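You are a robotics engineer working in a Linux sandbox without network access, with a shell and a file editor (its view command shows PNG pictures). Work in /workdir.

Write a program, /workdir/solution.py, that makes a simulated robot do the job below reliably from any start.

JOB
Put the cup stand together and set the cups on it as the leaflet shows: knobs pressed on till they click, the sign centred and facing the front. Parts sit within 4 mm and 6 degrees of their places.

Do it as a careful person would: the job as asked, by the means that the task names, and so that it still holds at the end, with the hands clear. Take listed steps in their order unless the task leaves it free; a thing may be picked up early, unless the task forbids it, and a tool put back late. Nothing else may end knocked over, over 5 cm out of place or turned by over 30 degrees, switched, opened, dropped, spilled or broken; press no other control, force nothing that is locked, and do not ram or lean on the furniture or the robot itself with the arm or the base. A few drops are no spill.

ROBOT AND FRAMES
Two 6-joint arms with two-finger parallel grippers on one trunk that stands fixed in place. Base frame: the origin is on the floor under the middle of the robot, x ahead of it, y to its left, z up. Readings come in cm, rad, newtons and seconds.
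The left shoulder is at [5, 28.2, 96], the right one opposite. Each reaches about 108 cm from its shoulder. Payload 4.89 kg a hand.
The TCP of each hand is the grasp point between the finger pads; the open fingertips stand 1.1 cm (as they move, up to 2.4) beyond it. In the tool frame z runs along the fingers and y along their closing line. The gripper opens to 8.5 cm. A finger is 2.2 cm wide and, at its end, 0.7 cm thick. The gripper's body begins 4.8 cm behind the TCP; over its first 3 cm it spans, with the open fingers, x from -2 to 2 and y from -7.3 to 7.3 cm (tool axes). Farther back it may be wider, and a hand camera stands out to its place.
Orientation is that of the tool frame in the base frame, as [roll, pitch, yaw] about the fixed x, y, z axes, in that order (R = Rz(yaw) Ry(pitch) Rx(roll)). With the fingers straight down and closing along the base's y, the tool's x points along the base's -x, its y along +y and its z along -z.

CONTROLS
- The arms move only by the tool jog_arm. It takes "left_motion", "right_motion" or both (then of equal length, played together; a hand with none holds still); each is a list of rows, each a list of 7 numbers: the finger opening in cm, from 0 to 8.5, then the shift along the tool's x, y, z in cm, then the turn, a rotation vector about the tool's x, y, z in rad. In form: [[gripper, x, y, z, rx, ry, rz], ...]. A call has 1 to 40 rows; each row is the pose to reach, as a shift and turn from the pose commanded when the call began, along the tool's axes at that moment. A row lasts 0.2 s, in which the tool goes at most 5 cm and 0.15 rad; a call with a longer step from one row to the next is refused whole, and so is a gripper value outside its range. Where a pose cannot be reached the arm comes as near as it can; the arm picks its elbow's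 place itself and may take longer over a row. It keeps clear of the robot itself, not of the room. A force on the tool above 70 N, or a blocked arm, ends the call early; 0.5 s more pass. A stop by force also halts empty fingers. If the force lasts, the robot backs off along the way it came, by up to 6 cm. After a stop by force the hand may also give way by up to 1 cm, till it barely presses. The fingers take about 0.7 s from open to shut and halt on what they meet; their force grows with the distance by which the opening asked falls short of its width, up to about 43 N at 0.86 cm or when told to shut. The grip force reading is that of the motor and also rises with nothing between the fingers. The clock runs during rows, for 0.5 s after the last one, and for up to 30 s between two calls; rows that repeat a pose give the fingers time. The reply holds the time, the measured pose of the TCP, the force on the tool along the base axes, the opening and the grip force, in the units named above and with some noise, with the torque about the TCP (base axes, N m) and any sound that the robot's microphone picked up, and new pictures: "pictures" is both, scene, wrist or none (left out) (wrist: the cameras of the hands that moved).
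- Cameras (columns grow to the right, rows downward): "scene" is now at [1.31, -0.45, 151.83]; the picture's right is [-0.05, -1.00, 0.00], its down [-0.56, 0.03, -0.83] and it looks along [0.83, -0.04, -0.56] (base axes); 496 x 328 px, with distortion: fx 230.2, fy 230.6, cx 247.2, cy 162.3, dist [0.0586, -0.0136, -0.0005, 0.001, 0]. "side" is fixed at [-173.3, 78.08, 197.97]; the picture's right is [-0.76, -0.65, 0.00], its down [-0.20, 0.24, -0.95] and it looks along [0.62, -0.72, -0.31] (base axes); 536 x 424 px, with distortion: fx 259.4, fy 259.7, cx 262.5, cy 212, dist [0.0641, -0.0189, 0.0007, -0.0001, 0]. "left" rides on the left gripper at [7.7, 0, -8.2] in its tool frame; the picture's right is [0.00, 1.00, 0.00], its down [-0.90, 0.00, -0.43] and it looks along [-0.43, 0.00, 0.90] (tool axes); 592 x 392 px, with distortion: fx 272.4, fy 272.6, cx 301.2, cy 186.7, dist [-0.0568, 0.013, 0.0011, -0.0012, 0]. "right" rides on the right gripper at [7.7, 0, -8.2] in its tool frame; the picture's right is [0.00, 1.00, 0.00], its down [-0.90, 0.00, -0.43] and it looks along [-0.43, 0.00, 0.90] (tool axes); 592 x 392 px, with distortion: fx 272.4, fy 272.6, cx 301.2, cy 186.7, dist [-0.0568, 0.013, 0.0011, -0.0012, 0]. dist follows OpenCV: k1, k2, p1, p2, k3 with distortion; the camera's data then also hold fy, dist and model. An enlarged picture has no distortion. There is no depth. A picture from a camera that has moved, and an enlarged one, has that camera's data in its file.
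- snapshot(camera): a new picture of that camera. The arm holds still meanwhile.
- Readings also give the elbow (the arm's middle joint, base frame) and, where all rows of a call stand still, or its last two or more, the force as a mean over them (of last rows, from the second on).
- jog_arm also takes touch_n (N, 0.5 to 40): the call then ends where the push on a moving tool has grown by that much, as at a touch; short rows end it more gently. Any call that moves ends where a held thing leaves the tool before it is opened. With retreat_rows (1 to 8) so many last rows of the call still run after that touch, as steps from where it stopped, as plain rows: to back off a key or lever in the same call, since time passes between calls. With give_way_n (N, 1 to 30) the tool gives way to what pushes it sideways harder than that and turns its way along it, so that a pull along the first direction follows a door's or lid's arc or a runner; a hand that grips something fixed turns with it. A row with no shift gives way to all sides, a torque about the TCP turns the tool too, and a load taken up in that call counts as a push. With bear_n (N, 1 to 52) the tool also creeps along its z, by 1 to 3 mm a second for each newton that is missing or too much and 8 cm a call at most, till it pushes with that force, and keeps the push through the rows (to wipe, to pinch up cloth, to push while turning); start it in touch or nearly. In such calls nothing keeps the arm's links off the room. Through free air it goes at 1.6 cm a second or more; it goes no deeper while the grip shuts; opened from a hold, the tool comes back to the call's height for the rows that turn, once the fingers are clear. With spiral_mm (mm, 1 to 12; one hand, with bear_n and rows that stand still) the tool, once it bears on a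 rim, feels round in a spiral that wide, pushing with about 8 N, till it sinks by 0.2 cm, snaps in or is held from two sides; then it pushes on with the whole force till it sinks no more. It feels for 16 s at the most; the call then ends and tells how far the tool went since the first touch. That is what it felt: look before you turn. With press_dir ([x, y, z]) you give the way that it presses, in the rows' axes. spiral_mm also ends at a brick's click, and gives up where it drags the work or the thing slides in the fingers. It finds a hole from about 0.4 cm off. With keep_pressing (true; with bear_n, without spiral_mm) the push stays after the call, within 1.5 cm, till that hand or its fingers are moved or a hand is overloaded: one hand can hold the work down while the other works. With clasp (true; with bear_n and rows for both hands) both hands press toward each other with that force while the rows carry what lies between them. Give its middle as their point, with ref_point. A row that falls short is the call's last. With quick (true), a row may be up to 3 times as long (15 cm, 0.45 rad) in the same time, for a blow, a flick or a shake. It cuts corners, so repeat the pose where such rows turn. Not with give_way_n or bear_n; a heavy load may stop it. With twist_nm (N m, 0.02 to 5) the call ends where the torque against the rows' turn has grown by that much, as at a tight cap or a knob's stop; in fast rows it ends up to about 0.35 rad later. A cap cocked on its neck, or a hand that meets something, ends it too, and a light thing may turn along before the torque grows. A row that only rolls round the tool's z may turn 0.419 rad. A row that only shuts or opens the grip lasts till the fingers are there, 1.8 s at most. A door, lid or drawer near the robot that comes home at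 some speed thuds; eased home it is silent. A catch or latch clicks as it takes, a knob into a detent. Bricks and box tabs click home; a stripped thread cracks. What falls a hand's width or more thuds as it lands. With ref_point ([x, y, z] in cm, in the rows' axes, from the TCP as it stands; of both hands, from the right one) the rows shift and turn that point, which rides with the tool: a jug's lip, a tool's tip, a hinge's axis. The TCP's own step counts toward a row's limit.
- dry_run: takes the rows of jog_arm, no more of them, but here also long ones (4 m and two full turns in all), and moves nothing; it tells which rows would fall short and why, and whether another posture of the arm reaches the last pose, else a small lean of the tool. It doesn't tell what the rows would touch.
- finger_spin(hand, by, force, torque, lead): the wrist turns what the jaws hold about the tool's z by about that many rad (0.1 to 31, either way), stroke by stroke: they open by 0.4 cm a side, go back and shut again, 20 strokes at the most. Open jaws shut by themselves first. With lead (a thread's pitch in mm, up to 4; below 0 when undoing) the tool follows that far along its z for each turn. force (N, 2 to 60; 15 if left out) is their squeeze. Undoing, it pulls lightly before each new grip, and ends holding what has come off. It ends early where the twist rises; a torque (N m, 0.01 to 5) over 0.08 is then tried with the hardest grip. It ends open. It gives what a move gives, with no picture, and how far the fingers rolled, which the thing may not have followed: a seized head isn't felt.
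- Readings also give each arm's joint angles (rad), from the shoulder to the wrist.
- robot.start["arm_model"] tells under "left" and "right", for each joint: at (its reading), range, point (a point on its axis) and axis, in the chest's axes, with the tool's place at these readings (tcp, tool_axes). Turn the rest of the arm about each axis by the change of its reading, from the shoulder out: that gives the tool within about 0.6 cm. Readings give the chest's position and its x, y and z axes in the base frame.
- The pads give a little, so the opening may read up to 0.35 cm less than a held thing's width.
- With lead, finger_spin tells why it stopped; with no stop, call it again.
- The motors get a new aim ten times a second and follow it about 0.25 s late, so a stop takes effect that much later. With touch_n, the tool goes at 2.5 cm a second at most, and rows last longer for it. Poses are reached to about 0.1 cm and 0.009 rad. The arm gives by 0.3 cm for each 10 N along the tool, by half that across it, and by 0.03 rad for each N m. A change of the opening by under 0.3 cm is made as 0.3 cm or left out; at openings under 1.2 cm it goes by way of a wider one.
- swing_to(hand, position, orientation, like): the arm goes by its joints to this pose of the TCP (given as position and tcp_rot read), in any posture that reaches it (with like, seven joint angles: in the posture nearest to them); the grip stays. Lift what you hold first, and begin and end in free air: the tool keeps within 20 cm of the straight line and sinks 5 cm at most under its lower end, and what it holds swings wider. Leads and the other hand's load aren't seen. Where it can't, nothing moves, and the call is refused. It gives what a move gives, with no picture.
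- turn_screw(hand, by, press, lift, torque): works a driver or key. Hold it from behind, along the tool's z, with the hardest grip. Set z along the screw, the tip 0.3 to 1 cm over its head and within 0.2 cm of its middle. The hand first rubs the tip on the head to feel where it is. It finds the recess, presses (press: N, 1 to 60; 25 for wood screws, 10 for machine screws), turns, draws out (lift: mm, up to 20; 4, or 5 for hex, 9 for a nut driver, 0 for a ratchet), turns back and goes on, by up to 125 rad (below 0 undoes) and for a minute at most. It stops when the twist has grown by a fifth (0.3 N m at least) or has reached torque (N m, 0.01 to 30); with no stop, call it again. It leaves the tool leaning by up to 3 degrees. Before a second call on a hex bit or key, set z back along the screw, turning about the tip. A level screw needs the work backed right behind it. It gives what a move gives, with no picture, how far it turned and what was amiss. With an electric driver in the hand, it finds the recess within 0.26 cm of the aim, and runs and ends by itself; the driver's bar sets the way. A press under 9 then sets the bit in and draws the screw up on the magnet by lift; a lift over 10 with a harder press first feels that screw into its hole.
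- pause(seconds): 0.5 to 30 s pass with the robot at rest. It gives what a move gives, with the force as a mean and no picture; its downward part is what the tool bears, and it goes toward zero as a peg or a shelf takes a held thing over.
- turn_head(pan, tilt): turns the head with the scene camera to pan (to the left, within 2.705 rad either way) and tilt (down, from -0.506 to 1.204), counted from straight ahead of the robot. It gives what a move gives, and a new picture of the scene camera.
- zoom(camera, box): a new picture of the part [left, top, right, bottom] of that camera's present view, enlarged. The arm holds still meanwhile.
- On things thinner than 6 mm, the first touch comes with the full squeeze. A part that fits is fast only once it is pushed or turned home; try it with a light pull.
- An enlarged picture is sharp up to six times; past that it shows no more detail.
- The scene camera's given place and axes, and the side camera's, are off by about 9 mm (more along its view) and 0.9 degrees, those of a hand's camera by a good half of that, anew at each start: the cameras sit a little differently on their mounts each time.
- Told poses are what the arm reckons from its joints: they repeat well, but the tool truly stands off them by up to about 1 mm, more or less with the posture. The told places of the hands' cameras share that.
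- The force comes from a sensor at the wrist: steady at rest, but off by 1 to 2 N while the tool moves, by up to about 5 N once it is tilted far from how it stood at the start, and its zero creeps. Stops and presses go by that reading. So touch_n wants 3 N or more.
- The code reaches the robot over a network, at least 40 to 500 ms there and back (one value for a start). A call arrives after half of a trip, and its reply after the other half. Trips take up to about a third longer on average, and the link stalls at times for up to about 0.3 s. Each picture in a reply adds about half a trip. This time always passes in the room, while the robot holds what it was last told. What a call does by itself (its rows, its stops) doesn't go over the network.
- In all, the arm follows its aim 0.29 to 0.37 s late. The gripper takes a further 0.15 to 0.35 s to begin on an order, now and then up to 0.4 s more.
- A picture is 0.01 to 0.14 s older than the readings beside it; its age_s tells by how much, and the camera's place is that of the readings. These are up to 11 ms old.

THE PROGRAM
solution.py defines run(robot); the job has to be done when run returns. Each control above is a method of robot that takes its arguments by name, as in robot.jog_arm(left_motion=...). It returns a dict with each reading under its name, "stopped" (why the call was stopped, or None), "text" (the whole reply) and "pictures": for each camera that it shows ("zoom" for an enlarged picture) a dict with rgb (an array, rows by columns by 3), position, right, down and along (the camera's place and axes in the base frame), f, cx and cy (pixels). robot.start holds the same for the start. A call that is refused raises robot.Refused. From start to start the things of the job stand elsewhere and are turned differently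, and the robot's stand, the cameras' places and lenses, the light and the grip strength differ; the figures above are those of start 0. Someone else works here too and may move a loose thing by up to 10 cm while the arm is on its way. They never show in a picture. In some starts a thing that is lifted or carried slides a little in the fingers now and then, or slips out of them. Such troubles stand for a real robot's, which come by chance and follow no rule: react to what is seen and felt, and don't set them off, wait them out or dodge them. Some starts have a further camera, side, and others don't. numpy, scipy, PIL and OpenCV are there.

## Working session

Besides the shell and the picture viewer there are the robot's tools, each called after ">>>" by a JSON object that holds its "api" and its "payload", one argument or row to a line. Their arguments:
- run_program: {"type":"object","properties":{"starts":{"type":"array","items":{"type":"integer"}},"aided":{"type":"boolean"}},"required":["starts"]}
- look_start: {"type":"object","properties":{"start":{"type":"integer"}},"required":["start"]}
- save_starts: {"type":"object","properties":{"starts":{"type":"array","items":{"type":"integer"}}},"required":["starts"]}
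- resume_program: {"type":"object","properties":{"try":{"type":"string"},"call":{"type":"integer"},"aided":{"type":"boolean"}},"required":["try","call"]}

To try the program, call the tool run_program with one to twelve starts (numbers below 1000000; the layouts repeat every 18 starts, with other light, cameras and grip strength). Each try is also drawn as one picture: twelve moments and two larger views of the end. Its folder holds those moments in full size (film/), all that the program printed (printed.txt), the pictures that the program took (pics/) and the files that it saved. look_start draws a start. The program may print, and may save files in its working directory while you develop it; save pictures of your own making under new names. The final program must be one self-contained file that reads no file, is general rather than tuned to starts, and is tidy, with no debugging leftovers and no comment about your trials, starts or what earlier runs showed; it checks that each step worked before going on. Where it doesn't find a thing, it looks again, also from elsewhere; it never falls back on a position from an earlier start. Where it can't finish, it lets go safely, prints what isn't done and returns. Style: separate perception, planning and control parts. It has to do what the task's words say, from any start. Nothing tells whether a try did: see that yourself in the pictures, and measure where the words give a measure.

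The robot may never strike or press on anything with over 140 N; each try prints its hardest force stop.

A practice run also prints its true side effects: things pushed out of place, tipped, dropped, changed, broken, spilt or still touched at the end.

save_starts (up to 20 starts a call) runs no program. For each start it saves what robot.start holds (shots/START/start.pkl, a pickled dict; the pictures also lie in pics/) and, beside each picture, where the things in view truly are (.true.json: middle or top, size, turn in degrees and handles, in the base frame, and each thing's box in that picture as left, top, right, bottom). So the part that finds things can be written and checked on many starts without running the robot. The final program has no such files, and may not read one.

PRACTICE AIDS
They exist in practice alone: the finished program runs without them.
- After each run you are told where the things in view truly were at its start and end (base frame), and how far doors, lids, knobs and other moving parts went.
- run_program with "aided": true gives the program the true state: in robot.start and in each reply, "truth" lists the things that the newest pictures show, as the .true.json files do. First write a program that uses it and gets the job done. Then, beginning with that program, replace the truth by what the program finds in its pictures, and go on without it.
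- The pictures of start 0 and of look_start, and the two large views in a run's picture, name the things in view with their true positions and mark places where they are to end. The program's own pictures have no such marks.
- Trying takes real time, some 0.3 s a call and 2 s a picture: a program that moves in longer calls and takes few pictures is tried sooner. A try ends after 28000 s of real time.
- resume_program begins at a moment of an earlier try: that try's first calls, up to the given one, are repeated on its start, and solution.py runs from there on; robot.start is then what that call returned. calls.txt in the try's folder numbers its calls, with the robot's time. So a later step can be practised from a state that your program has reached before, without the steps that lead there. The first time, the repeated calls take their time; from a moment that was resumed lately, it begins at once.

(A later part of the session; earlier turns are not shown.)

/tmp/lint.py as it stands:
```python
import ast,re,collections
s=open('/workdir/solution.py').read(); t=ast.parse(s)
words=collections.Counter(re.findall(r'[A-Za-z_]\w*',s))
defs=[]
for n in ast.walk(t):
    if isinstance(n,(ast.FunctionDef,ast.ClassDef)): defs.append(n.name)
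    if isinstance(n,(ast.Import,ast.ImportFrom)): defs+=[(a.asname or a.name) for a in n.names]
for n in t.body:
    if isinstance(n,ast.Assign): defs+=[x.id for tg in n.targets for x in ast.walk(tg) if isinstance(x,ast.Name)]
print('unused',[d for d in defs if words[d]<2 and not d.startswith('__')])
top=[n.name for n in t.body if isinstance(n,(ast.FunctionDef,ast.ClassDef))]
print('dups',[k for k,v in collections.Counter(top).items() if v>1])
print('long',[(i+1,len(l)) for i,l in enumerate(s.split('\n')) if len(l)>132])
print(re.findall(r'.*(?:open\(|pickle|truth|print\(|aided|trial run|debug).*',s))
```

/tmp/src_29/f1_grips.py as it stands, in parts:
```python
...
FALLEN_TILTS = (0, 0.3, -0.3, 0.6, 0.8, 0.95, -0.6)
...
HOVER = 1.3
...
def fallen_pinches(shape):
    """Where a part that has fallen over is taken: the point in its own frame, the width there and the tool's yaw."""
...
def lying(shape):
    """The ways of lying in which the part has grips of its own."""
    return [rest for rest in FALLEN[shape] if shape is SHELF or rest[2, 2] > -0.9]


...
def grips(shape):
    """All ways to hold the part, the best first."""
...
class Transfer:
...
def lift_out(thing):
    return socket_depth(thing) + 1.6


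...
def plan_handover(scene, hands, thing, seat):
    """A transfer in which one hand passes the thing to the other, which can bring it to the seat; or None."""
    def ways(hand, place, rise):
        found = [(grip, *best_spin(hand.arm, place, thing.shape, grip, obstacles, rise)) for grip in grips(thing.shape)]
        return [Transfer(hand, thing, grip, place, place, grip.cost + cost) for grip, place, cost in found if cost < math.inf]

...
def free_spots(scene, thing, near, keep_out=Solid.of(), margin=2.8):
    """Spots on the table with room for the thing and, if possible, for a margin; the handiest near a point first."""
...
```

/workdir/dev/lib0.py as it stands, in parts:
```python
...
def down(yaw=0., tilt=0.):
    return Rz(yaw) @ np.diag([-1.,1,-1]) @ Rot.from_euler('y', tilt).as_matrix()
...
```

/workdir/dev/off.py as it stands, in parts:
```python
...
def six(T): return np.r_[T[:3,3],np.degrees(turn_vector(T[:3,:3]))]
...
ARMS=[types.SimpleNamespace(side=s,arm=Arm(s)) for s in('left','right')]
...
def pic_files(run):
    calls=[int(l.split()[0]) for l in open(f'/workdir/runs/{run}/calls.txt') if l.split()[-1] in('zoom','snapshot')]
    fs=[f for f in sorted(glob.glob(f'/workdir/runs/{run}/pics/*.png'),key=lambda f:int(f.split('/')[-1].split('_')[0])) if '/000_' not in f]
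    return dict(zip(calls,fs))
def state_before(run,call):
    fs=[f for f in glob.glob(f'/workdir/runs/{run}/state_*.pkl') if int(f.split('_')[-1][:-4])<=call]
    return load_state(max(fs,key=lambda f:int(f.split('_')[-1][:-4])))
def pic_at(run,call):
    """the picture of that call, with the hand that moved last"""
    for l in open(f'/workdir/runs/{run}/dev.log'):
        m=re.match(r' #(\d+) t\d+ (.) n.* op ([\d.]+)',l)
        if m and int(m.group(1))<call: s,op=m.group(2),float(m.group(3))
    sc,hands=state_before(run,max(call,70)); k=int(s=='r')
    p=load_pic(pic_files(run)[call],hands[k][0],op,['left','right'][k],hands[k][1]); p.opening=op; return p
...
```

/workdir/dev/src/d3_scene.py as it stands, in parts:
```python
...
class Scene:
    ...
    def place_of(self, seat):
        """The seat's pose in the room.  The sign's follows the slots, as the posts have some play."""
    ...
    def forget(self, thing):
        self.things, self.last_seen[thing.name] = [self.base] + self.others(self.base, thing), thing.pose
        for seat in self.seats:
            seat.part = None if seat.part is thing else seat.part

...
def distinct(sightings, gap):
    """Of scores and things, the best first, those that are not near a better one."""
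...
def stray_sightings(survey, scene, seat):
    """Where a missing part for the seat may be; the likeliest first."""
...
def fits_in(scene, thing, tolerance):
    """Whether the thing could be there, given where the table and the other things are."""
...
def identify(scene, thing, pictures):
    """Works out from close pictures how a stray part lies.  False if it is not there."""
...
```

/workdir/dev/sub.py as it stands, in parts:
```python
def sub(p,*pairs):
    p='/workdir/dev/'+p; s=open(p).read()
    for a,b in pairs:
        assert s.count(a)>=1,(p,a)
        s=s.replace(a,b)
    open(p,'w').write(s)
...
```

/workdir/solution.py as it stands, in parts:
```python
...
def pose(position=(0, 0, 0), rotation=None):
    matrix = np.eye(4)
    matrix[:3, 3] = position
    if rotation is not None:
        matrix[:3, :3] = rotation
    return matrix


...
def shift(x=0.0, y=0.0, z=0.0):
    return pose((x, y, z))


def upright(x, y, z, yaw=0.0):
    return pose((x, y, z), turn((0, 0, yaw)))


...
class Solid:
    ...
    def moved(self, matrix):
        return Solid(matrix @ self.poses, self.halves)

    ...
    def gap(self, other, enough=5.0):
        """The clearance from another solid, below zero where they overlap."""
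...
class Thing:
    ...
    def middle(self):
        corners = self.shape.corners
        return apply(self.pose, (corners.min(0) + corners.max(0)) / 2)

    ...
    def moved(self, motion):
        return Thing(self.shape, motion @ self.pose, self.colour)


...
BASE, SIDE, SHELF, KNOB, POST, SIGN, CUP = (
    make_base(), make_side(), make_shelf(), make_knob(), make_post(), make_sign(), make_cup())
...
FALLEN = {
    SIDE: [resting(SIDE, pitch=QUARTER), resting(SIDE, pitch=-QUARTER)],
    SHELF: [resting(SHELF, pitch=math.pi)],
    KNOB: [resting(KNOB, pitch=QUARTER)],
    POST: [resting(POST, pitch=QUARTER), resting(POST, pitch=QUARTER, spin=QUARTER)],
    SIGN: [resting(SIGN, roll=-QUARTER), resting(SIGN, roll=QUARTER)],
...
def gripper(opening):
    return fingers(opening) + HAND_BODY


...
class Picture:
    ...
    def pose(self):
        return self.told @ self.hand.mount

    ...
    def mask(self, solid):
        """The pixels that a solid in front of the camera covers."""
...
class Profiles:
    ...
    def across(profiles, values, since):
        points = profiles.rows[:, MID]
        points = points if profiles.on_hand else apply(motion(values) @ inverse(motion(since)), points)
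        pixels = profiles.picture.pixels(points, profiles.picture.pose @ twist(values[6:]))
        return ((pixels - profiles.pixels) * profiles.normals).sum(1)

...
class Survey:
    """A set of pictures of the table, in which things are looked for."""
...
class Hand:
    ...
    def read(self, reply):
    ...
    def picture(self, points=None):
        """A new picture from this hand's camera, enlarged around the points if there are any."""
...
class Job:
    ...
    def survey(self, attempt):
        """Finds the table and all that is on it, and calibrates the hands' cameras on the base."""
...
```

```bash
cd /workdir/dev && cat src/c_picture.py src/d2_search.py src/d2z_swarm.py
```

```text
# =============================================================================
# PERCEPTION
# =============================================================================


class Picture:
    """A picture, with the hand whose camera took it and the fingers that hide a part of it."""

    def __init__(self, data, hand):
        self.data, self.hand = data, hand
        self.screen = fingers(hand.opening).grown(0.3).moved(hand.pose)
        self.pads = moved_edges(pad_edges(hand.opening), hand.pose)
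        self.rgb = np.asarray(data["rgb"], np.float32)
        self.size = np.array(self.rgb.shape[1::-1])
        self.told = rigid(pose(data["position"], np.array([data["right"], data["down"], data["along"]]).T))
        self.smooth = cv2.GaussianBlur(self.rgb, (0, 0), 0.7) * (100 / max(self.rgb.mean(), 40))

    @property
    def pose(self):
        return self.told @ self.hand.mount

    def pixels(self, points, camera=None):
        return project(self.data, self.pose if camera is None else camera, points)

    def shows(self, points):
        pixels = self.pixels(points)
        inside = (pixels > 1).all(1) & (pixels < self.size - 2).all(1)
        return inside & ~self.screen.hides(self.pose[:3, 3], points)

    def mask(self, solid):
        """The pixels that a solid in front of the camera covers."""
        mask = np.zeros(self.rgb.shape[:2], np.uint8)
        for corners in solid.corners().reshape(-1, 8, 3):
            if ((corners - self.pose[:3, 3]) @ self.pose[:3, 2]).min() > 0:
                cv2.fillConvexPoly(mask, cv2.convexHull(np.round(self.pixels(corners)).astype(np.int32)), 1)
        return mask > 0


def project(lens, camera, points):
    local = (points - camera[:3, 3]) @ camera[:3, :3]
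    x, y = np.clip(local[:, :2] / np.maximum(local[:, 2:], 0.01), -2, 2).T
    if "dist" in lens:
        k1, k2, p1, p2, _ = lens["dist"]
        r2 = x * x + y * y
        gain = 1 + k1 * r2 + k2 * r2 * r2
        x, y = x * gain + 2 * p1 * x * y + p2 * (r2 + 2 * x * x), y * gain + p1 * (r2 + 2 * y * y) + 2 * p2 * x * y
    return np.stack([lens["f"] * x + lens["cx"], lens.get("fy", lens["f"]) * y + lens["cy"]], 1)


def zoom_box(lens, camera, points, margin=14):
    """The part of the view that holds the points, or None if that is about all of it."""
    size = np.array(lens["rgb"].shape[1::-1])
    pixels = np.clip(project(lens, camera, points), 0, size)
    low, high = pixels.min(0) - margin, pixels.max(0) + margin
    share = max(*(high - low) / size, 0.2)
    if share > 0.85:
        return None
    corner = np.clip((low + high - share * size) / 2, 0, size - share * size)
    return [int(v) for v in (*corner, *(corner + share * size))]


# ---- Finding: a part's sections are swept over maps of what the pictures show at each height ----

# Brightness, red over green and green over blue, as logarithms and compared with the table: means and spreads.
MATERIALS = {
    "table": ((-0.05, 0.0, 0.0), (0.3, 0.022, 0.035)),
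    "dark wood": ((-0.65, 0.17, 0.08), (0.35, 0.05, 0.06)),
    "mid wood": ((-0.8, 0.2, 0.28), (0.4, 0.06, 0.08)),
    "light wood": ((0.1, 0.035, 0.13), (0.4, 0.035, 0.035)),
    "cream": ((0.5, -0.035, -0.05), (0.16, 0.04, 0.03)),
    "black": ((-0.8, -0.07, -0.15), (0.35, 0.05, 0.06)),
    "white": ((0.25, -0.13, -0.19), (0.4, 0.04, 0.06)),
    "green": ((-0.9, -0.33, 0.1), (0.45, 0.09, 0.12)),
    "red": ((-1.1, 1.1, -0.18), (0.6, 0.4, 0.15)),
}
MADE_OF = {BASE: ["dark wood"], POST: ["dark wood"], SIDE: ["mid wood"], KNOB: ["black"], SIGN: ["cream", "white"],
           SHELF: ["light wood"], RACK: ["light wood", "mid wood"], HOLDER: ["light wood", "cream"],
           LEAFLET_FOOT: ["white", "cream"]}
FAINTEST_SIGHTING = 0.12
CELL = 0.4
GRID = np.stack(np.meshgrid(np.arange(48, 132, CELL), np.arange(-76, 70, CELL), indexing="ij"), -1)
IN_REACH = (np.abs(GRID[..., 0] - 86) < 20) & (np.abs(GRID[..., 1]) < 45)


def tints(picture):
    red, green, blue = np.moveaxis(np.log(cv2.GaussianBlur(picture.rgb, (0, 0), 0.8) + 4), -1, 0)
    return np.dstack([(red + green + blue) / 3, red - green, green - blue])


def from_above(picture, image, height, hidden=None):
    """The image as it lies on a level plane, and where the picture shows that plane."""
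    points = np.column_stack([GRID.reshape(-1, 2), np.full(GRID[..., 0].size, height)])
    pixels = picture.pixels(points).reshape(GRID.shape).astype(np.float32)
    shown = ~(picture.mask(picture.screen) if hidden is None else hidden)
    return (cv2.remap(image, pixels, None, cv2.INTER_LINEAR),
            cv2.remap(shown.astype(np.uint8), pixels, None, cv2.INTER_NEAREST) > 0)


def table_height(pictures):
    """About the table's height: the pictures agree best on the plane of the flat parts that lie on it."""
    greys = [tints(picture)[..., 0] for picture in pictures]

    def agreement(height):
        details = []
        for picture, grey in zip(pictures, greys):
            flat, shown = from_above(picture, grey, height)
            detail = cv2.GaussianBlur(flat, (0, 0), 1.5) - cv2.GaussianBlur(flat, (0, 0), 6)
            details.append(np.clip(detail, -0.1, 0.1) * (shown & IN_REACH))
        return sum((a * b).sum() for a, b in itertools.combinations(details, 2))

    rough = max(np.arange(56, 96, 2.0), key=agreement)
    return float(max(rough + np.arange(-1.5, 1.6, 0.5), key=agreement)) - 1.5


def table_tint(pictures, height):
    """The commonest tint within reach."""
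    flats = [from_above(picture, tints(picture), height) for picture in pictures]
    samples = np.vstack([flat[shown & IN_REACH] for flat, shown in flats])
    tint = np.median(samples, 0)
    for _ in range(20):
        tint = np.average(samples, 0, np.exp(-0.5 * (((samples - tint) / (0.3, 0.03, 0.03)) ** 2).sum(1)))
    return tint


def materials(picture):
    """For each material, how likely each pixel shows it."""
    tint = tints(picture) - picture.hand.table_tint
    odds = {name: (1 + (((tint - mean) / spread) ** 2).sum(2) / 8) ** -5.5 / np.prod(spread) ** 0.5
            for name, (mean, spread) in MATERIALS.items()}
    total = sum(odds.values()) + 1e-3
    return {name: (chance / total).astype(np.float32) for name, chance in odds.items()}


def made_of(thing, fallen=False):
    """The materials that the thing shows.  The sign's back, which comes up when it falls, is plain wood."""
    if thing.shape is SIGN and (fallen or thing.is_fallen()):
        return (*MADE_OF[SIGN], "light wood")
    return (thing.colour,) if thing.colour else tuple(MADE_OF[thing.shape])


class Survey:
    """A set of pictures of the table, in which things are looked for."""

    def __init__(self, pictures, height):
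        self.pictures, self.height = pictures, height
        self.chances = [materials(picture) for picture in pictures]
        self.look_past([])

    def look_past(self, known):
        """From now on, what these things cover in the pictures counts as not seen."""
        screen = Solid.union(thing.shape.screen.moved(thing.pose).grown(0.15) for thing in known)
        self.hidden = [picture.mask(picture.screen + screen) for picture in self.pictures]
        self.known, self.columns = list(known), {}

    def column(self, names, low, high):
        """How well the pictures agree with these materials standing on each cell between two levels."""
        if (names, low, high) not in self.columns:
            total = count = 0
            for picture, chance, hidden in zip(self.pictures, self.chances, self.hidden):
                image = sum(chance[name] for name in names)
                flats, shown = zip(*(from_above(picture, image, self.height + z, hidden) for z in {low, high}))
                weight = np.mean(shown, 0, np.float32)
                total, count = total + np.where(shown, flats, 1).min(0) * weight, count + weight
            self.columns[names, low, high] = total / np.maximum(count, 1)
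        return self.columns[names, low, high]

    def table_outline(self):
        top = (self.column(("table", "light wood", "mid wood", "cream"), 0, 0) > 0.5).astype(np.uint8)
        top = cv2.morphologyEx(top, cv2.MORPH_CLOSE, np.ones((3, 3)))
        top = cv2.morphologyEx(top, cv2.MORPH_OPEN, np.ones((5, 5)))
        patches = cv2.findContours(top, cv2.RETR_EXTERNAL, cv2.CHAIN_APPROX_SIMPLE)[0]
        cells = max(patches, key=cv2.contourArea)[:, 0]
        return cv2.convexHull(GRID[cells[:, 1], cells[:, 0]].astype(np.float32))[:, 0]

    def bare_table(self):
        """The cells on which nothing but the table shows."""
        top = (self.column(("table", "light wood"), 0, 0) > 0.5).astype(np.uint8)
        return cv2.morphologyEx(top, cv2.MORPH_CLOSE, np.ones((4, 4))) > 0

    def candidates(self, group, allowed, count, yaws=None):
        """The likeliest places, as scores and poses, of a group of things that rests at the origin."""
        radius = max(np.linalg.norm(thing.corners()[:, :2], axis=1).max() for thing in group)
        kernels = footprint_kernels(group, radius)
        best, best_yaw = np.full(GRID.shape[:2], -1.0, np.float32), np.zeros(GRID.shape[:2])
        for yaw in yaws_of(group[0], np.clip(1 / radius, 0.07, 0.4)) if yaws is None else yaws:
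            score = 0
            for key, kernel in kernels.items():
                middle = (len(kernel) - 1) / 2
                spin = cv2.getRotationMatrix2D((middle, middle), math.degrees(yaw), 1)
                score += cv2.filter2D(self.column(*key), -1, cv2.warpAffine(kernel, spin, kernel.shape)) / len(kernels)
            best_yaw[score > best] = yaw
            best = np.maximum(best, score)
        best[~allowed] = -1
        found = []
        for _ in range(count):
            cell = np.unravel_index(best.argmax(), best.shape)
            found.append((float(best[cell]), upright(*GRID[cell], self.height, best_yaw[cell])))
            best[covered(group[0].solid().grown(1.0).moved(found[-1][1]))] = -1
        return found

    def find(self, group, allowed, count=1):
        """Up to so many sightings of the group, the best first, each as its merit and its things."""
        sightings = []
        for score, place in self.candidates(group, allowed, count + 2):
            if score > FAINTEST_SIGHTING:
                things = [thing.moved(place) for thing in group]
                match = fit(things, self.pictures, ON_TABLE, 1.0, self.known)
                if match.support > 0.4:
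                    sightings.append((score * match.support, [thing.moved(match.motion) for thing in things]))
        return sorted(sightings, key=lambda sighting: -sighting[0])[:count]


def yaws_of(thing, step):
    """Turns about the upright axis, so far apart, that make the thing look different."""
    return [0.0] if thing.shape.symmetry > 2 and abs(thing.pose[2, 2]) > 0.9 else np.arange(0, 2 * math.pi - 0.01, step)


def covered(solid, cells=GRID):
    """The cells over which a solid stands."""
    mask = np.zeros(cells.shape[:2], np.uint8)
    for corners in solid.corners().reshape(-1, 8, 3):
        outline = np.round((corners[:, 1::-1] - cells[0, 0, ::-1]) / CELL * 16).astype(np.int32)
        cv2.fillConvexPoly(mask, cv2.convexHull(outline), 1, shift=4)
    return mask > 0


def footprint_kernels(group, radius):
    """For each material and pair of levels, a filter that likes it under the things and dislikes it around them."""
    span = np.arange(-math.ceil(radius / CELL) - 4, math.ceil(radius / CELL) + 5) * CELL
    cells = np.stack(np.meshgrid(span, span, indexing="ij"), -1)
    footprints = {}
    for thing in group:
        solid = thing.solid()
        for k in np.nonzero(8 * solid.halves.prod(1) > 2)[0]:
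            box = Solid(solid.poses[k:k + 1], solid.halves[k:k + 1])
            low, high = np.sort(box.corners()[:, 2])[[0, -1]]
            key = made_of(thing), round(0.7 * low + 0.3 * high, 1), round(high - 0.2, 1)
            footprints[key] = footprints.get(key, False) | covered(box.grown(-0.15), cells)
    kernels = {}
    for key, inside in footprints.items():
        wider = cv2.dilate(inside.astype(np.uint8), cv2.getStructuringElement(cv2.MORPH_ELLIPSE, (7, 7)))
        around = (wider > 0) & ~inside
        kernels[key] = (inside / inside.sum() - 0.7 * around / around.sum()).astype(np.float32)
    return kernels


def face_shows(picture, thing, points, names):
    """How much of these materials the picture shows at the thing's points; None if it shows too few of them."""
    points = apply(thing.pose, points)
    points = points[picture.shows(points) & ~thing.shape.screen.moved(thing.pose).hides(picture.pose[:3, 3], points)]
    if len(points) < 10:
        return None
    column, row = np.round(picture.pixels(points)).astype(int).T
    chance = materials(picture)
    return float(sum(chance[name][row, column] for name in names).mean())


# ---- Finding a long part that leans on something: a swarm of poses creeps toward edges that nothing accounts for ----

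DIRECTIONS = 12
# For each round: how many poses go on, how many steps they take, how near an edge counts (pixels), and the step.
SWARM_ROUNDS = ((30000, 0, 10, 0), (2000, 8, 8, 1.5), (600, 20, 5, 1.0), (200, 40, 3, 0.5), (100, 40, 2, 0.25))


def direction_of(angles):
    return np.round(angles / math.pi * DIRECTIONS).astype(int) % DIRECTIONS


def new_edge_distances(picture, known):
    """For each direction and pixel, how far off the nearest edge is that is not one of the known things."""
    across, down = (4 * cv2.Sobel(picture.smooth, cv2.CV_32F, *order) for order in ((1, 0), (0, 1)))
    edges = (cv2.Canny(across.astype(np.int16), down.astype(np.int16), 50, 110, L2gradient=True) > 0) & ~picture.mask(picture.screen)
    sine, cosine = (cv2.GaussianBlur(image.sum(2), (0, 0), 1.5) for image in (-2 * across * down, down ** 2 - across ** 2))
    found = direction_of(np.arctan2(sine, cosine) / 2)
    rows = visible_edges(known, [], picture, picture.pose[:3, 3])
    strokes = np.stack([picture.pixels(rows[:, MID] + end * rows[:, EXTENT]) for end in (-1.3, 1.3)], 1)
    expected = direction_of(np.arctan2(*(strokes[:, 1] - strokes[:, 0]).T[::-1]))
    distances = []
    for direction in range(DIRECTIONS):
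        alike = np.abs(wrap(np.arange(DIRECTIONS) - direction, DIRECTIONS)) <= 1
        old = cv2.polylines(np.zeros(edges.shape, np.uint8), strokes[alike[expected]].round().astype(np.int32), False, 1, 4)
        _, labels, sizes, _ = cv2.connectedComponentsWithStats((edges & alike[found] & (old == 0)).astype(np.uint8))
        long = (labels > 0) & (sizes[labels, cv2.CC_STAT_AREA] >= 6)
        distances.append(cv2.distanceTransform((~long).astype(np.uint8), cv2.DIST_L2, 3))
    return np.array(distances)


class Swarm:
    """Many poses of one kind of part, each as its middle and its rotation."""

    def __init__(self, survey, known, kind, allowed):
        self.survey, self.kind, self.allowed, self.random = survey, kind, allowed, np.random.default_rng(0)
        self.distances = [new_edge_distances(picture, known) for picture in survey.pictures]
        self.chances = [cv2.GaussianBlur(sum(chance[name] for name in made_of(kind, True)), (0, 0), 1.5) for chance in survey.chances]
        shape = kind.shape
        rims = shape.edges[(shape.edges[:, FACE_A] * shape.edges[:, FACE_B]).sum(1) < 0.9]
        lengths = np.cumsum(np.linalg.norm(rims[:, EXTENT], axis=1))
        self.rims = rims[np.searchsorted(lengths, (np.arange(64) + 0.5) / 64 * lengths[-1])]
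        inner = self.random.uniform(shape.corners.min(0), shape.corners.max(0), (60, 3))
        self.points = np.vstack([self.rims[:, MID], self.rims[:, MID] + unit(self.rims[:, EXTENT]),
                                 inner[shape.solid.contains(inner)][:20]]) - kind.middle()
        self.rests = np.array([rest[:3, :3] for rest in [np.eye(4)] * (shape is SHELF) + FALLEN[shape]])

    def score(self, middles, rotations, width):
        """How well the outline lies on new edges and the inside on the right material, and how level the part is."""
        count = len(self.rims)
        points = self.points @ rotations.transpose(0, 2, 1) + middles[:, None]
        on_edges = outline = on_material = inside = 0
        for picture, distances, chance in zip(self.survey.pictures, self.distances, self.chances):
            pixels = picture.pixels(points.reshape(-1, 3)).reshape(len(points), -1, 2)
            shown = ((pixels > 0) & (pixels < picture.size - 1)).all(2)
            column, row = np.moveaxis(pixels.round().astype(int) * shown[..., None], -1, 0)
            sight = (picture.pose[:3, 3] - middles)[:, None] @ rotations - self.points[:count]
            outer = ((sight * self.rims[:, FACE_A]).sum(2) * (sight * self.rims[:, FACE_B]).sum(2) < 0) & shown[:, :count]
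            way = pixels[:, count:2 * count] - pixels[:, :count]
            off = distances[direction_of(np.arctan2(way[..., 1], way[..., 0])), row[:, :count], column[:, :count]]
            on_edges, outline = on_edges + (outer / (1 + (off / width) ** 2)).sum(1), outline + outer.sum(1)
            on_material += (chance[row, column] * shown)[:, 2 * count:].sum(1)
            inside += shown[:, 2 * count:].sum(1)
        cells = np.clip(((middles[:, :2] - GRID[0, 0]) / CELL).astype(int), 0, np.array(GRID.shape[:2]) - 1)
        possible = self.allowed[tuple(cells.T)] & (points[:, :count, 2].min(1) > self.survey.height - 1)
        level = (rotations[:, 2] @ self.rests[:, 2].T).max(1)
        return 1.5 * on_edges / (outline + 20) * (0.1 + on_material / (inside + 10)) * level ** 2 * possible

    def search(self, origin):
        """The poses in which the swarm ends that sets out round the origin, as scores and things, the best first."""
        random, count = self.random, SWARM_ROUNDS[0][0]
        rotations = Rotation.from_euler("xyz", random.normal(0, (0.25, 0.25, 9), (count, 3))).as_matrix() @ random.choice(self.rests, count)
        heights = self.survey.height + random.exponential(2.5, count) - (self.points @ rotations[:, 2].T).min(0)
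        middles = np.column_stack([random.normal(origin[:2], 12, (count, 2)), heights])
        levers = [np.linalg.norm(np.delete(self.points, axis, 1), axis=1).max() for axis in range(3)]
        scores = np.zeros(count)
        for count, steps, width, step in SWARM_ROUNDS:
            best = np.argsort(-scores)[:count]
            middles, rotations = middles[best], rotations[best]
            scores = np.concatenate([self.score(middles[k:k + 2000], rotations[k:k + 2000], width) for k in range(0, count, 2000)])
            for _ in range(steps):
                moves = random.normal(0, step, (count, 6)) * random.integers(2, size=(count, 6))
                moved = middles + (rotations @ moves[:, :3, None])[..., 0]
                turned = rotations @ Rotation.from_rotvec(moves[:, 3:] / levers).as_matrix()
                tried = self.score(moved, turned, width)
                better = tried > scores
                middles[better], rotations[better], scores[better] = moved[better], turned[better], tried[better]
        return [(scores[k], self.kind.moved(pose(middles[k], rotations[k]) @ shift(*-self.kind.middle()))) for k in np.argsort(-scores)]
```

```bash
cd /workdir/dev && cat src/e_arm.py; grep -n '#\|"""' src/a_geometry.py | cut -c1-170; awk 'length>130 {print FILENAME": "FNR": "$0}' src/*.py
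```

```text
# =============================================================================
# PLANNING
# =============================================================================

SLACK = 1.2
CLOSE, ROOMY = 0.7, 3.0
HOPS, INWARD = (1.5, 3.0), 7.0


class Arm:
    """What an arm can reach and where its links then are."""

    def __init__(self, side):
        self.shoulder = SHOULDERS[side]
        self.outward = 1 if side == "left" else -1

    def chain(self, position, along):
        """The wrist, the way of its link, the normal of the arm's plane and the forearm's end."""
        wrist = position - HAND_LENGTH * along
        x, y, _ = np.moveaxis(wrist - self.shoulder, -1, 0)
        heading = np.arctan2(y, x) + self.outward * np.arcsin(WRIST_OFFSET / np.maximum(np.hypot(x, y), WRIST_OFFSET))
        normal = np.stack([-np.sin(heading), np.cos(heading), 0 * heading], -1)
        link = unit(np.cross(along, normal))
        return wrist, link, normal, wrist - WRIST_LINK * link + self.outward * WRIST_OFFSET * normal

    def roll(self, poses):
        link = self.chain(poses[..., :3, 3], poses[..., :3, 2])[1]
        return np.arctan2(-(link * poses[..., :3, 1]).sum(-1), -(link * poses[..., :3, 0]).sum(-1))

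    def stretch(self, position, along):
        return np.linalg.norm(self.chain(position, along)[3] - self.shoulder, axis=-1)

    def slack(self, poses):
        """How much farther the arm could stretch; far below zero where the wrist cannot turn so."""
        _, _, normal, end = self.chain(poses[..., :3, 3], poses[..., :3, 2])
        awry = (np.abs(self.roll(poses)) > ROLL_LIMIT) | (np.abs((normal * poses[..., :3, 2]).sum(-1)) > SIDEWAYS_LIMIT)
        return np.where(awry, -99.0, UPPER_ARM + FOREARM - np.linalg.norm(end - self.shoulder, axis=-1))

    def drawn_in(self, place, slack=SLACK):
        """The pose, brought toward the shoulder as far as is needed to reach it."""
        place = place.copy()
        for _ in range(4):
            over = self.stretch(place[:3, 3], place[:3, 2]) + slack - UPPER_ARM - FOREARM
            place[:2, 3] += max(over, 0) * 1.05 * unit(self.shoulder[:2] - place[:2, 3])
        return place

    def links(self, place):
        """The wrist and the forearm as boxes."""
        wrist, link, normal, end = self.chain(place[:3, 3], place[:3, 2])
        way, span = unit(end - self.shoulder), min(norm(end - self.shoulder), UPPER_ARM + FOREARM)
        ahead = (UPPER_ARM ** 2 - FOREARM ** 2 + span ** 2) / (2 * span)
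        elbow = self.shoulder + ahead * way + math.sqrt(max(UPPER_ARM ** 2 - ahead ** 2, 0)) * np.cross(way, normal)
        bend = wrist - WRIST_LINK * link

        def bar(a, b, across, radius):
            along = unit(b - a)
            frame = np.array([along, across, np.cross(along, across)]).T
            return Solid(pose((a + b) / 2, frame)[None], np.array([[norm(b - a) / 2 + radius + 1, radius, radius]]))

        return bar(bend, wrist, place[:3, 2], 4.0) + bar(end, bend, link, 4.0) + bar(elbow, end, normal, 4.0)

    def glide(self, start, goal, step=1.0):
        """Poses in small steps from one to the other, with the wrist rolling the way that is open."""
        ends = np.array([start, goal])
        rolls = self.roll(ends)
        swing = norm(start[:3, 2] - goal[:3, 2]) + abs(rolls[1] - rolls[0]) + apart(start, goal) / 50
        count = max(1, math.ceil(max(norm(goal[:3, 3] - start[:3, 3]), swing / 0.034) / step))
        share = np.arange(1, count + 1)[:, None] / count
        position = start[:3, 3] + share * (goal[:3, 3] - start[:3, 3])
        along = unit(start[:3, 2] + share * (goal[:3, 2] - start[:3, 2]))
        link = self.chain(position, along)[1]
        roll = rolls[0] + share * (rolls[1] - rolls[0])
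        x = -np.cos(roll) * link + np.sin(roll) * np.cross(along, link)
        poses = np.tile(np.eye(4), (count, 1, 1))
        poses[:, :3] = np.stack([x, np.cross(along, x), along, position], -1)
        return poses

    def solid(self, place, body):
        return body.moved(place) + self.links(place)

    def clearance(self, place, body, obstacles):
        return self.solid(place, body).gap(obstacles)

    def ascent(self, place, level):
        """Stops on the way up to a level: straight up as far as the arm reaches, and from there drawn in."""
        column = np.array([shift(z=z) @ place for z in np.linspace(0, level - place[2, 3], 12)])
        reached = np.cumprod(self.slack(column) > SLACK).sum()
        return [*column[reached - 1:reached][:len(column) - reached], self.drawn_in(column[-1])]

    def entries(self, goal):
        """The poses by which the hand may come down to the goal: that itself, then others on its level, farther and farther off."""
        yield goal
        homeward = math.atan2(*(self.shoulder - goal[:3, 3])[1::-1])
        for distance, angle in itertools.product((7, 14, 28), sorted(np.arange(-7, 8) * math.pi / 12, key=abs)):
            yield shift(distance * math.cos(homeward + angle), distance * math.sin(homeward + angle)) @ goal

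    def outlines(self, start, goal, laden):
        """Lists of stops from one pose to the other.

        A load may move in from the table's front edge, stay low for a share of the way and climb aslant.  It comes in from above.
        """
        yield [start, goal]
        leads = []
        for hop, inward, share in itertools.product(HOPS if laden else (), (0, INWARD), (0, 0.35, 0.7)):
            inside = shift(inward, 0, hop) @ start
            leads.append([start, shift(z=hop) @ start, inside, shift(*share * (goal - inside)[:2, 3]) @ inside])
        for level in max(start[2, 3], goal[2, 3] + ROOMY * laden) + np.array((0, *HOPS, 6, 10, 14, 19, 25)):
            up, down = self.ascent(start, level), self.ascent(goal, level)[::-1]
            for back in (0, 8, 18):
                yield [start, *up, shift(-back) @ up[-1], shift(-back) @ down[0], *down, goal]
            for lead, steep in itertools.product(leads, (0, 0.35, 1)):
                height = lead[-1][2, 3]
                yield [*lead, *self.ascent(lead[-1], height + steep * max(level - height, 0)), *down, goal]

    def route(self, start, goal, body, obstacles, pace, hazard=None):
        """A free way for the hand and its load, as poses a pace apart and closer where it is tight; or None.

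        With a load, hazard tells how bad it would be to lose it at given points.
        """
        def plain_cost(stops):
            points = np.array(stops)[:, :3, 3] - hang * UP
            lengths = np.linalg.norm(np.diff(points, axis=0), axis=1)
            return lengths @ (1 + hazard(np.linspace(points[:-1], points[1:], 8)).mean(0)) if hazard else lengths.sum()

        def leg(a, b):
            key = a.tobytes() + b.tobytes()
            if key not in legs:
                legs[key] = self.walk(a, b, body, obstacles, pace, least_gap, least_slack)
            return legs[key]

        hang, legs = start[2, 3] - body.moved(start).corners()[:, 2].min(), {}
        least_gap = min(CLOSE, *(self.clearance(end, body, obstacles) - 0.15 for end in (start, goal)))
        least_slack = min(SLACK, self.slack(start), self.slack(goal)) - 0.4
        for beside in (entry for entry in self.entries(goal) if leg(entry, goal)[1] < math.inf):
            outlines, best, best_cost = self.outlines(start, beside, hazard is not None), None, math.inf
            for cost, stops in sorted(((plain_cost(stops), stops + [goal]) for stops in outlines), key=lambda entry: entry[0]):
                rows = []
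                for a, b in zip(stops, stops[1:]):
                    steps, tightness = leg(a, b) if cost < best_cost else ([], math.inf)
                    rows, cost = rows + steps, cost + tightness
                if cost < best_cost:
                    best, best_cost = rows, cost
            if best is not None:
                return best

    def walk(self, start, goal, body, obstacles, pace, least_gap, least_slack):
        """Paces out a straight leg, and tells the cost of its tightness; infinite if it is blocked or out of reach."""
        if np.allclose(start, goal):
            return [], 0.0
        poses, k, rows, cost = self.glide(start, goal), -1, [], 0.0
        if self.slack(poses).min() < least_slack:
            return [], math.inf
        gap = self.clearance(start, body, obstacles)
        while k < len(poses) - 1:
            stride = int(np.clip(gap, 1, pace))
            k = min(k + stride, len(poses) - 1)
            gap = self.clearance(poses[k], body, obstacles)
            if gap < least_gap:
                return [], math.inf
            rows.append(poses[k])
            cost += 2 * stride * max(0.0, ROOMY - gap) ** 2
        return rows, cost
1:"""Puts the cup stand together and sets the cups on it.
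5:"""
18:# =============================================================================
19:# GEOMETRY
20:# =============================================================================
35:    """The rotation matrix of a rotation vector."""
44:    """The pose of a shift and a rotation vector."""
61:    """The pose without the skew that rounding leaves."""
71:    """The motion, given in the pivot's frame, in the frame of the room."""
97:    """The distance between two poses, seen from above."""
103:    """A union of boxes: the poses of their middles and their half sizes."""
109:        """From the x, y and z ranges of each box."""
117:        """An eight-sided stand-in for an upright cylinder."""
145:        """For each point, whether a box lies between it and the eye."""
154:        """The clearance from another solid, below zero where they overlap."""
171:# An edge sample is one row: its middle, half of its extent, the normals of the
172:# two faces that meet there, a vector to its outer side, the tone of that side
173:# (1 lighter, -1 darker, 0 either) and its weight.
193:    """Edges of an anticlockwise outline that is drawn out along a coordinate axis."""
216:    """Splits the samples across a long part in three, as they alone tell where it is lengthwise."""
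225:    """The rim of a dark rectangular hollow in an upward face."""
232:    """A level circle: on a flat face, or where a cap meets a wall that faces outward."""
245:    """The outline, seen from the eye, of a body turned from (radius, height) pairs; hollow stretches are left out."""
282:    """A part's form in its own frame, whose origin is the middle of its underside."""
295:        """The edge samples that show from the eye while the part is at that place."""
src/d2z_swarm.py: 17:     edges = (cv2.Canny(across.astype(np.int16), down.astype(np.int16), 50, 110, L2gradient=True) > 0) & ~picture.mask(picture.screen)
src/d2z_swarm.py: 39:         self.chances = [cv2.GaussianBlur(sum(chance[name] for name in made_of(kind, True)), (0, 0), 1.5) for chance in survey.chances]
src/d2z_swarm.py: 73:         rotations = Rotation.from_euler("xyz", random.normal(0, (0.25, 0.25, 9), (count, 3))).as_matrix() @ random.choice(self.rests, count)
src/d2z_swarm.py: 81:             scores = np.concatenate([self.score(middles[k:k + 2000], rotations[k:k + 2000], width) for k in range(0, count, 2000)])
src/d2z_swarm.py: 89:         return [(scores[k], self.kind.moved(pose(middles[k], rotations[k]) @ shift(*-self.kind.middle()))) for k in np.argsort(-scores)]
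src/d3_scene.py: 241:     return [thing for _, thing in distinct([entry for entry in sightings if entry[0] > 0.03 and fits_in(scene, entry[1], 1.0)], 4)]
src/e_arm.py: 93:         """The poses by which the hand may come down to the goal: that itself, then others on its level, farther and farther off."""
src/f1_grips.py: 62:     for rest, (point, width, yaw), back, tilt in itertools.product(lying(shape), fallen_pinches(shape), (0, math.pi), FALLEN_TILTS):
src/f1_grips.py: 233:         pairs += itertools.product(ways(giver, thing.pose, lift_out(thing)), ways(taker, scene.place_of(seat), seat.depth + HOVER))
src/f1_grips.py: 236:         if -0.25 < a.pose[:3, 2] @ b.pose[:3, 2] < 0.6 and gripper(a.opening).moved(a.pose).gap(gripper(b.opening).moved(b.pose)) > 2:
src/f1_grips.py: 266:             + np.maximum(GRID[..., 0] - 82, 0) + 2 * np.maximum(radius + margin + 2.2 - inset, 0) + 0.6 * np.maximum(10 - inset, 0))
src/f1_grips.py: 393:     """The place for the base, well in from the edge, at which the stand is easiest to build, counting the trouble of sliding it there."""
```

```bash
cd /workdir/dev && python - <<'EOF'
exec(open('sub.py').read())
sub('src/d2z_swarm.py',
("""    edges = (cv2.Canny(across.astype(np.int16), down.astype(np.int16), 50, 110, L2gradient=True) > 0) & ~picture.mask(picture.screen)
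""","""    edges = cv2.Canny(across.astype(np.int16), down.astype(np.int16), 50, 110, L2gradient=True) > 0
    edges &= ~picture.mask(picture.screen)
"""),
("""(0, 0), 1.5) for chance in survey.chances]""","""(0, 0), 1.5)
                        for chance in survey.chances]"""),
("""        rotations = Rotation.from_euler("xyz", random.normal(0, (0.25, 0.25, 9), (count, 3))).as_matrix() @ random.choice(self.rests, count)
""","""        angles = random.normal(0, (0.25, 0.25, 9), (count, 3))
        rotations = Rotation.from_euler("xyz", angles).as_matrix() @ random.choice(self.rests, count)
"""),
("""rotations[k:k + 2000], width) for k in range(0, count, 2000)])""","""rotations[k:k + 2000], width)
                                     for k in range(0, count, 2000)])"""),
("""shift(*-self.kind.middle()))) for k in np.argsort(-scores)]""","""shift(*-self.kind.middle())))
                for k in np.argsort(-scores)]"""))
sub('src/d3_scene.py',
("""    return [thing for _, thing in distinct([entry for entry in sightings if entry[0] > 0.03 and fits_in(scene, entry[1], 1.0)], 4)]
""","""    likely = [(score, thing) for score, thing in sightings if score > 0.03 and fits_in(scene, thing, 1.0)]
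    return [thing for _, thing in distinct(likely, 4)]
"""))
sub('src/e_arm.py',("that itself, then others on its level, farther and farther off.","that itself, then others on its level, ever farther off."))
sub('src/f1_grips.py',
("""    for rest, (point, width, yaw), back, tilt in itertools.product(lying(shape), fallen_pinches(shape), (0, math.pi), FALLEN_TILTS):
""","""    ways = itertools.product(lying(shape), fallen_pinches(shape), (0, math.pi), FALLEN_TILTS)
    for rest, (point, width, yaw), back, tilt in ways:
"""),
("""lift_out(thing)), ways(taker, scene.place_of(seat), seat.depth + HOVER))""","""lift_out(thing)),
                                   ways(taker, scene.place_of(seat), seat.depth + HOVER))"""),
("""        if -0.25 < a.pose[:3, 2] @ b.pose[:3, 2] < 0.6 and gripper(a.opening).moved(a.pose).gap(gripper(b.opening).moved(b.pose)) > 2:
""","""        aslant = -0.25 < a.pose[:3, 2] @ b.pose[:3, 2] < 0.6
        if aslant and gripper(a.opening).moved(a.pose).gap(gripper(b.opening).moved(b.pose)) > 2:
"""),
("""margin + 2.2 - inset, 0) + 0.6 * np.maximum(10 - inset, 0))""","""margin + 2.2 - inset, 0)
            + 0.6 * np.maximum(10 - inset, 0))"""),
("The place for the base, well in from the edge, at which the stand is easiest to build, counting the trouble of sliding it there.","The place for the base, well in from the edge, at which the stand is easiest to build, the slide to it counted in."))
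EOF
./mk.sh final && python /tmp/lint.py && cat > /tmp/f.py <<'EOF'
exec(open('/workdir/dev/off.py').read())
run,call='029_start227',70
sc,_=state_before(run,69); pics=[pic_at(run,c) for c in [c for c in pic_files(run) if c<=call][-4:]]
sc.forget(min((t for t in sc.things if t.shape is SIDE),key=lambda t:-t.pose[1,3]))
th=stray_sightings(Survey(pics,sc.height),sc,sc.seats[0]); print([t.middle() for t in th])
pics=[pic_at(run,c) for c in [c for c in pic_files(run) if c<=76][-3:]]
print(identify(sc,th[0],pics),six(th[0].pose)); sc.things.append(th[0])
print([len(grips(s)) for s in (SIDE,SHELF,KNOB,POST,SIGN,CUP)], next(free_spots(sc,th[0],th[0].pose[:2,3])))
post=next(t for t in sc.things if t.shape is POST); post.pose=upright(70,25,73,0.3)@FALLEN[POST][0]
t=plan_handover(sc,ARMS,post,next(s for s in sc.seats if s.shape is POST)); print(t and t.cost)
EOF
python /tmp/f.py; cp /workdir/solution.py /tmp/solution_final_030.py; md5sum /workdir/solution.py
```

```text
2667 solution.py
unused ['run']
dups []
long []
['def face_print(sign, picture):', '                face_print(sign, picture)', '        print(f"Stopped, because {setback}.")', '        print("Not in place:", ", ".join(f"{count} x {name}" for name, count in undone.items()))']
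[array([81.93, -0.01, 81.07]), array([83.22, -6.07, 75.03]), array([83.4 ,  2.54, 75.46]), array([92.92,  1.42, 80.97]), array([87.19, -2.85, 77.06]), array([95.75, -2.71, 74.02]), array([93.77,  1.3 , 75.66])]
True [ 81.99   0.    74.97   0.24   0.02 -89.28]
[110, 270, 53, 262, 304, 25] [67.2  36.   73.01]
10.875721936306967
dc05c891bff4bbadd83fcbcb465399d5  /workdir/solution.py
```

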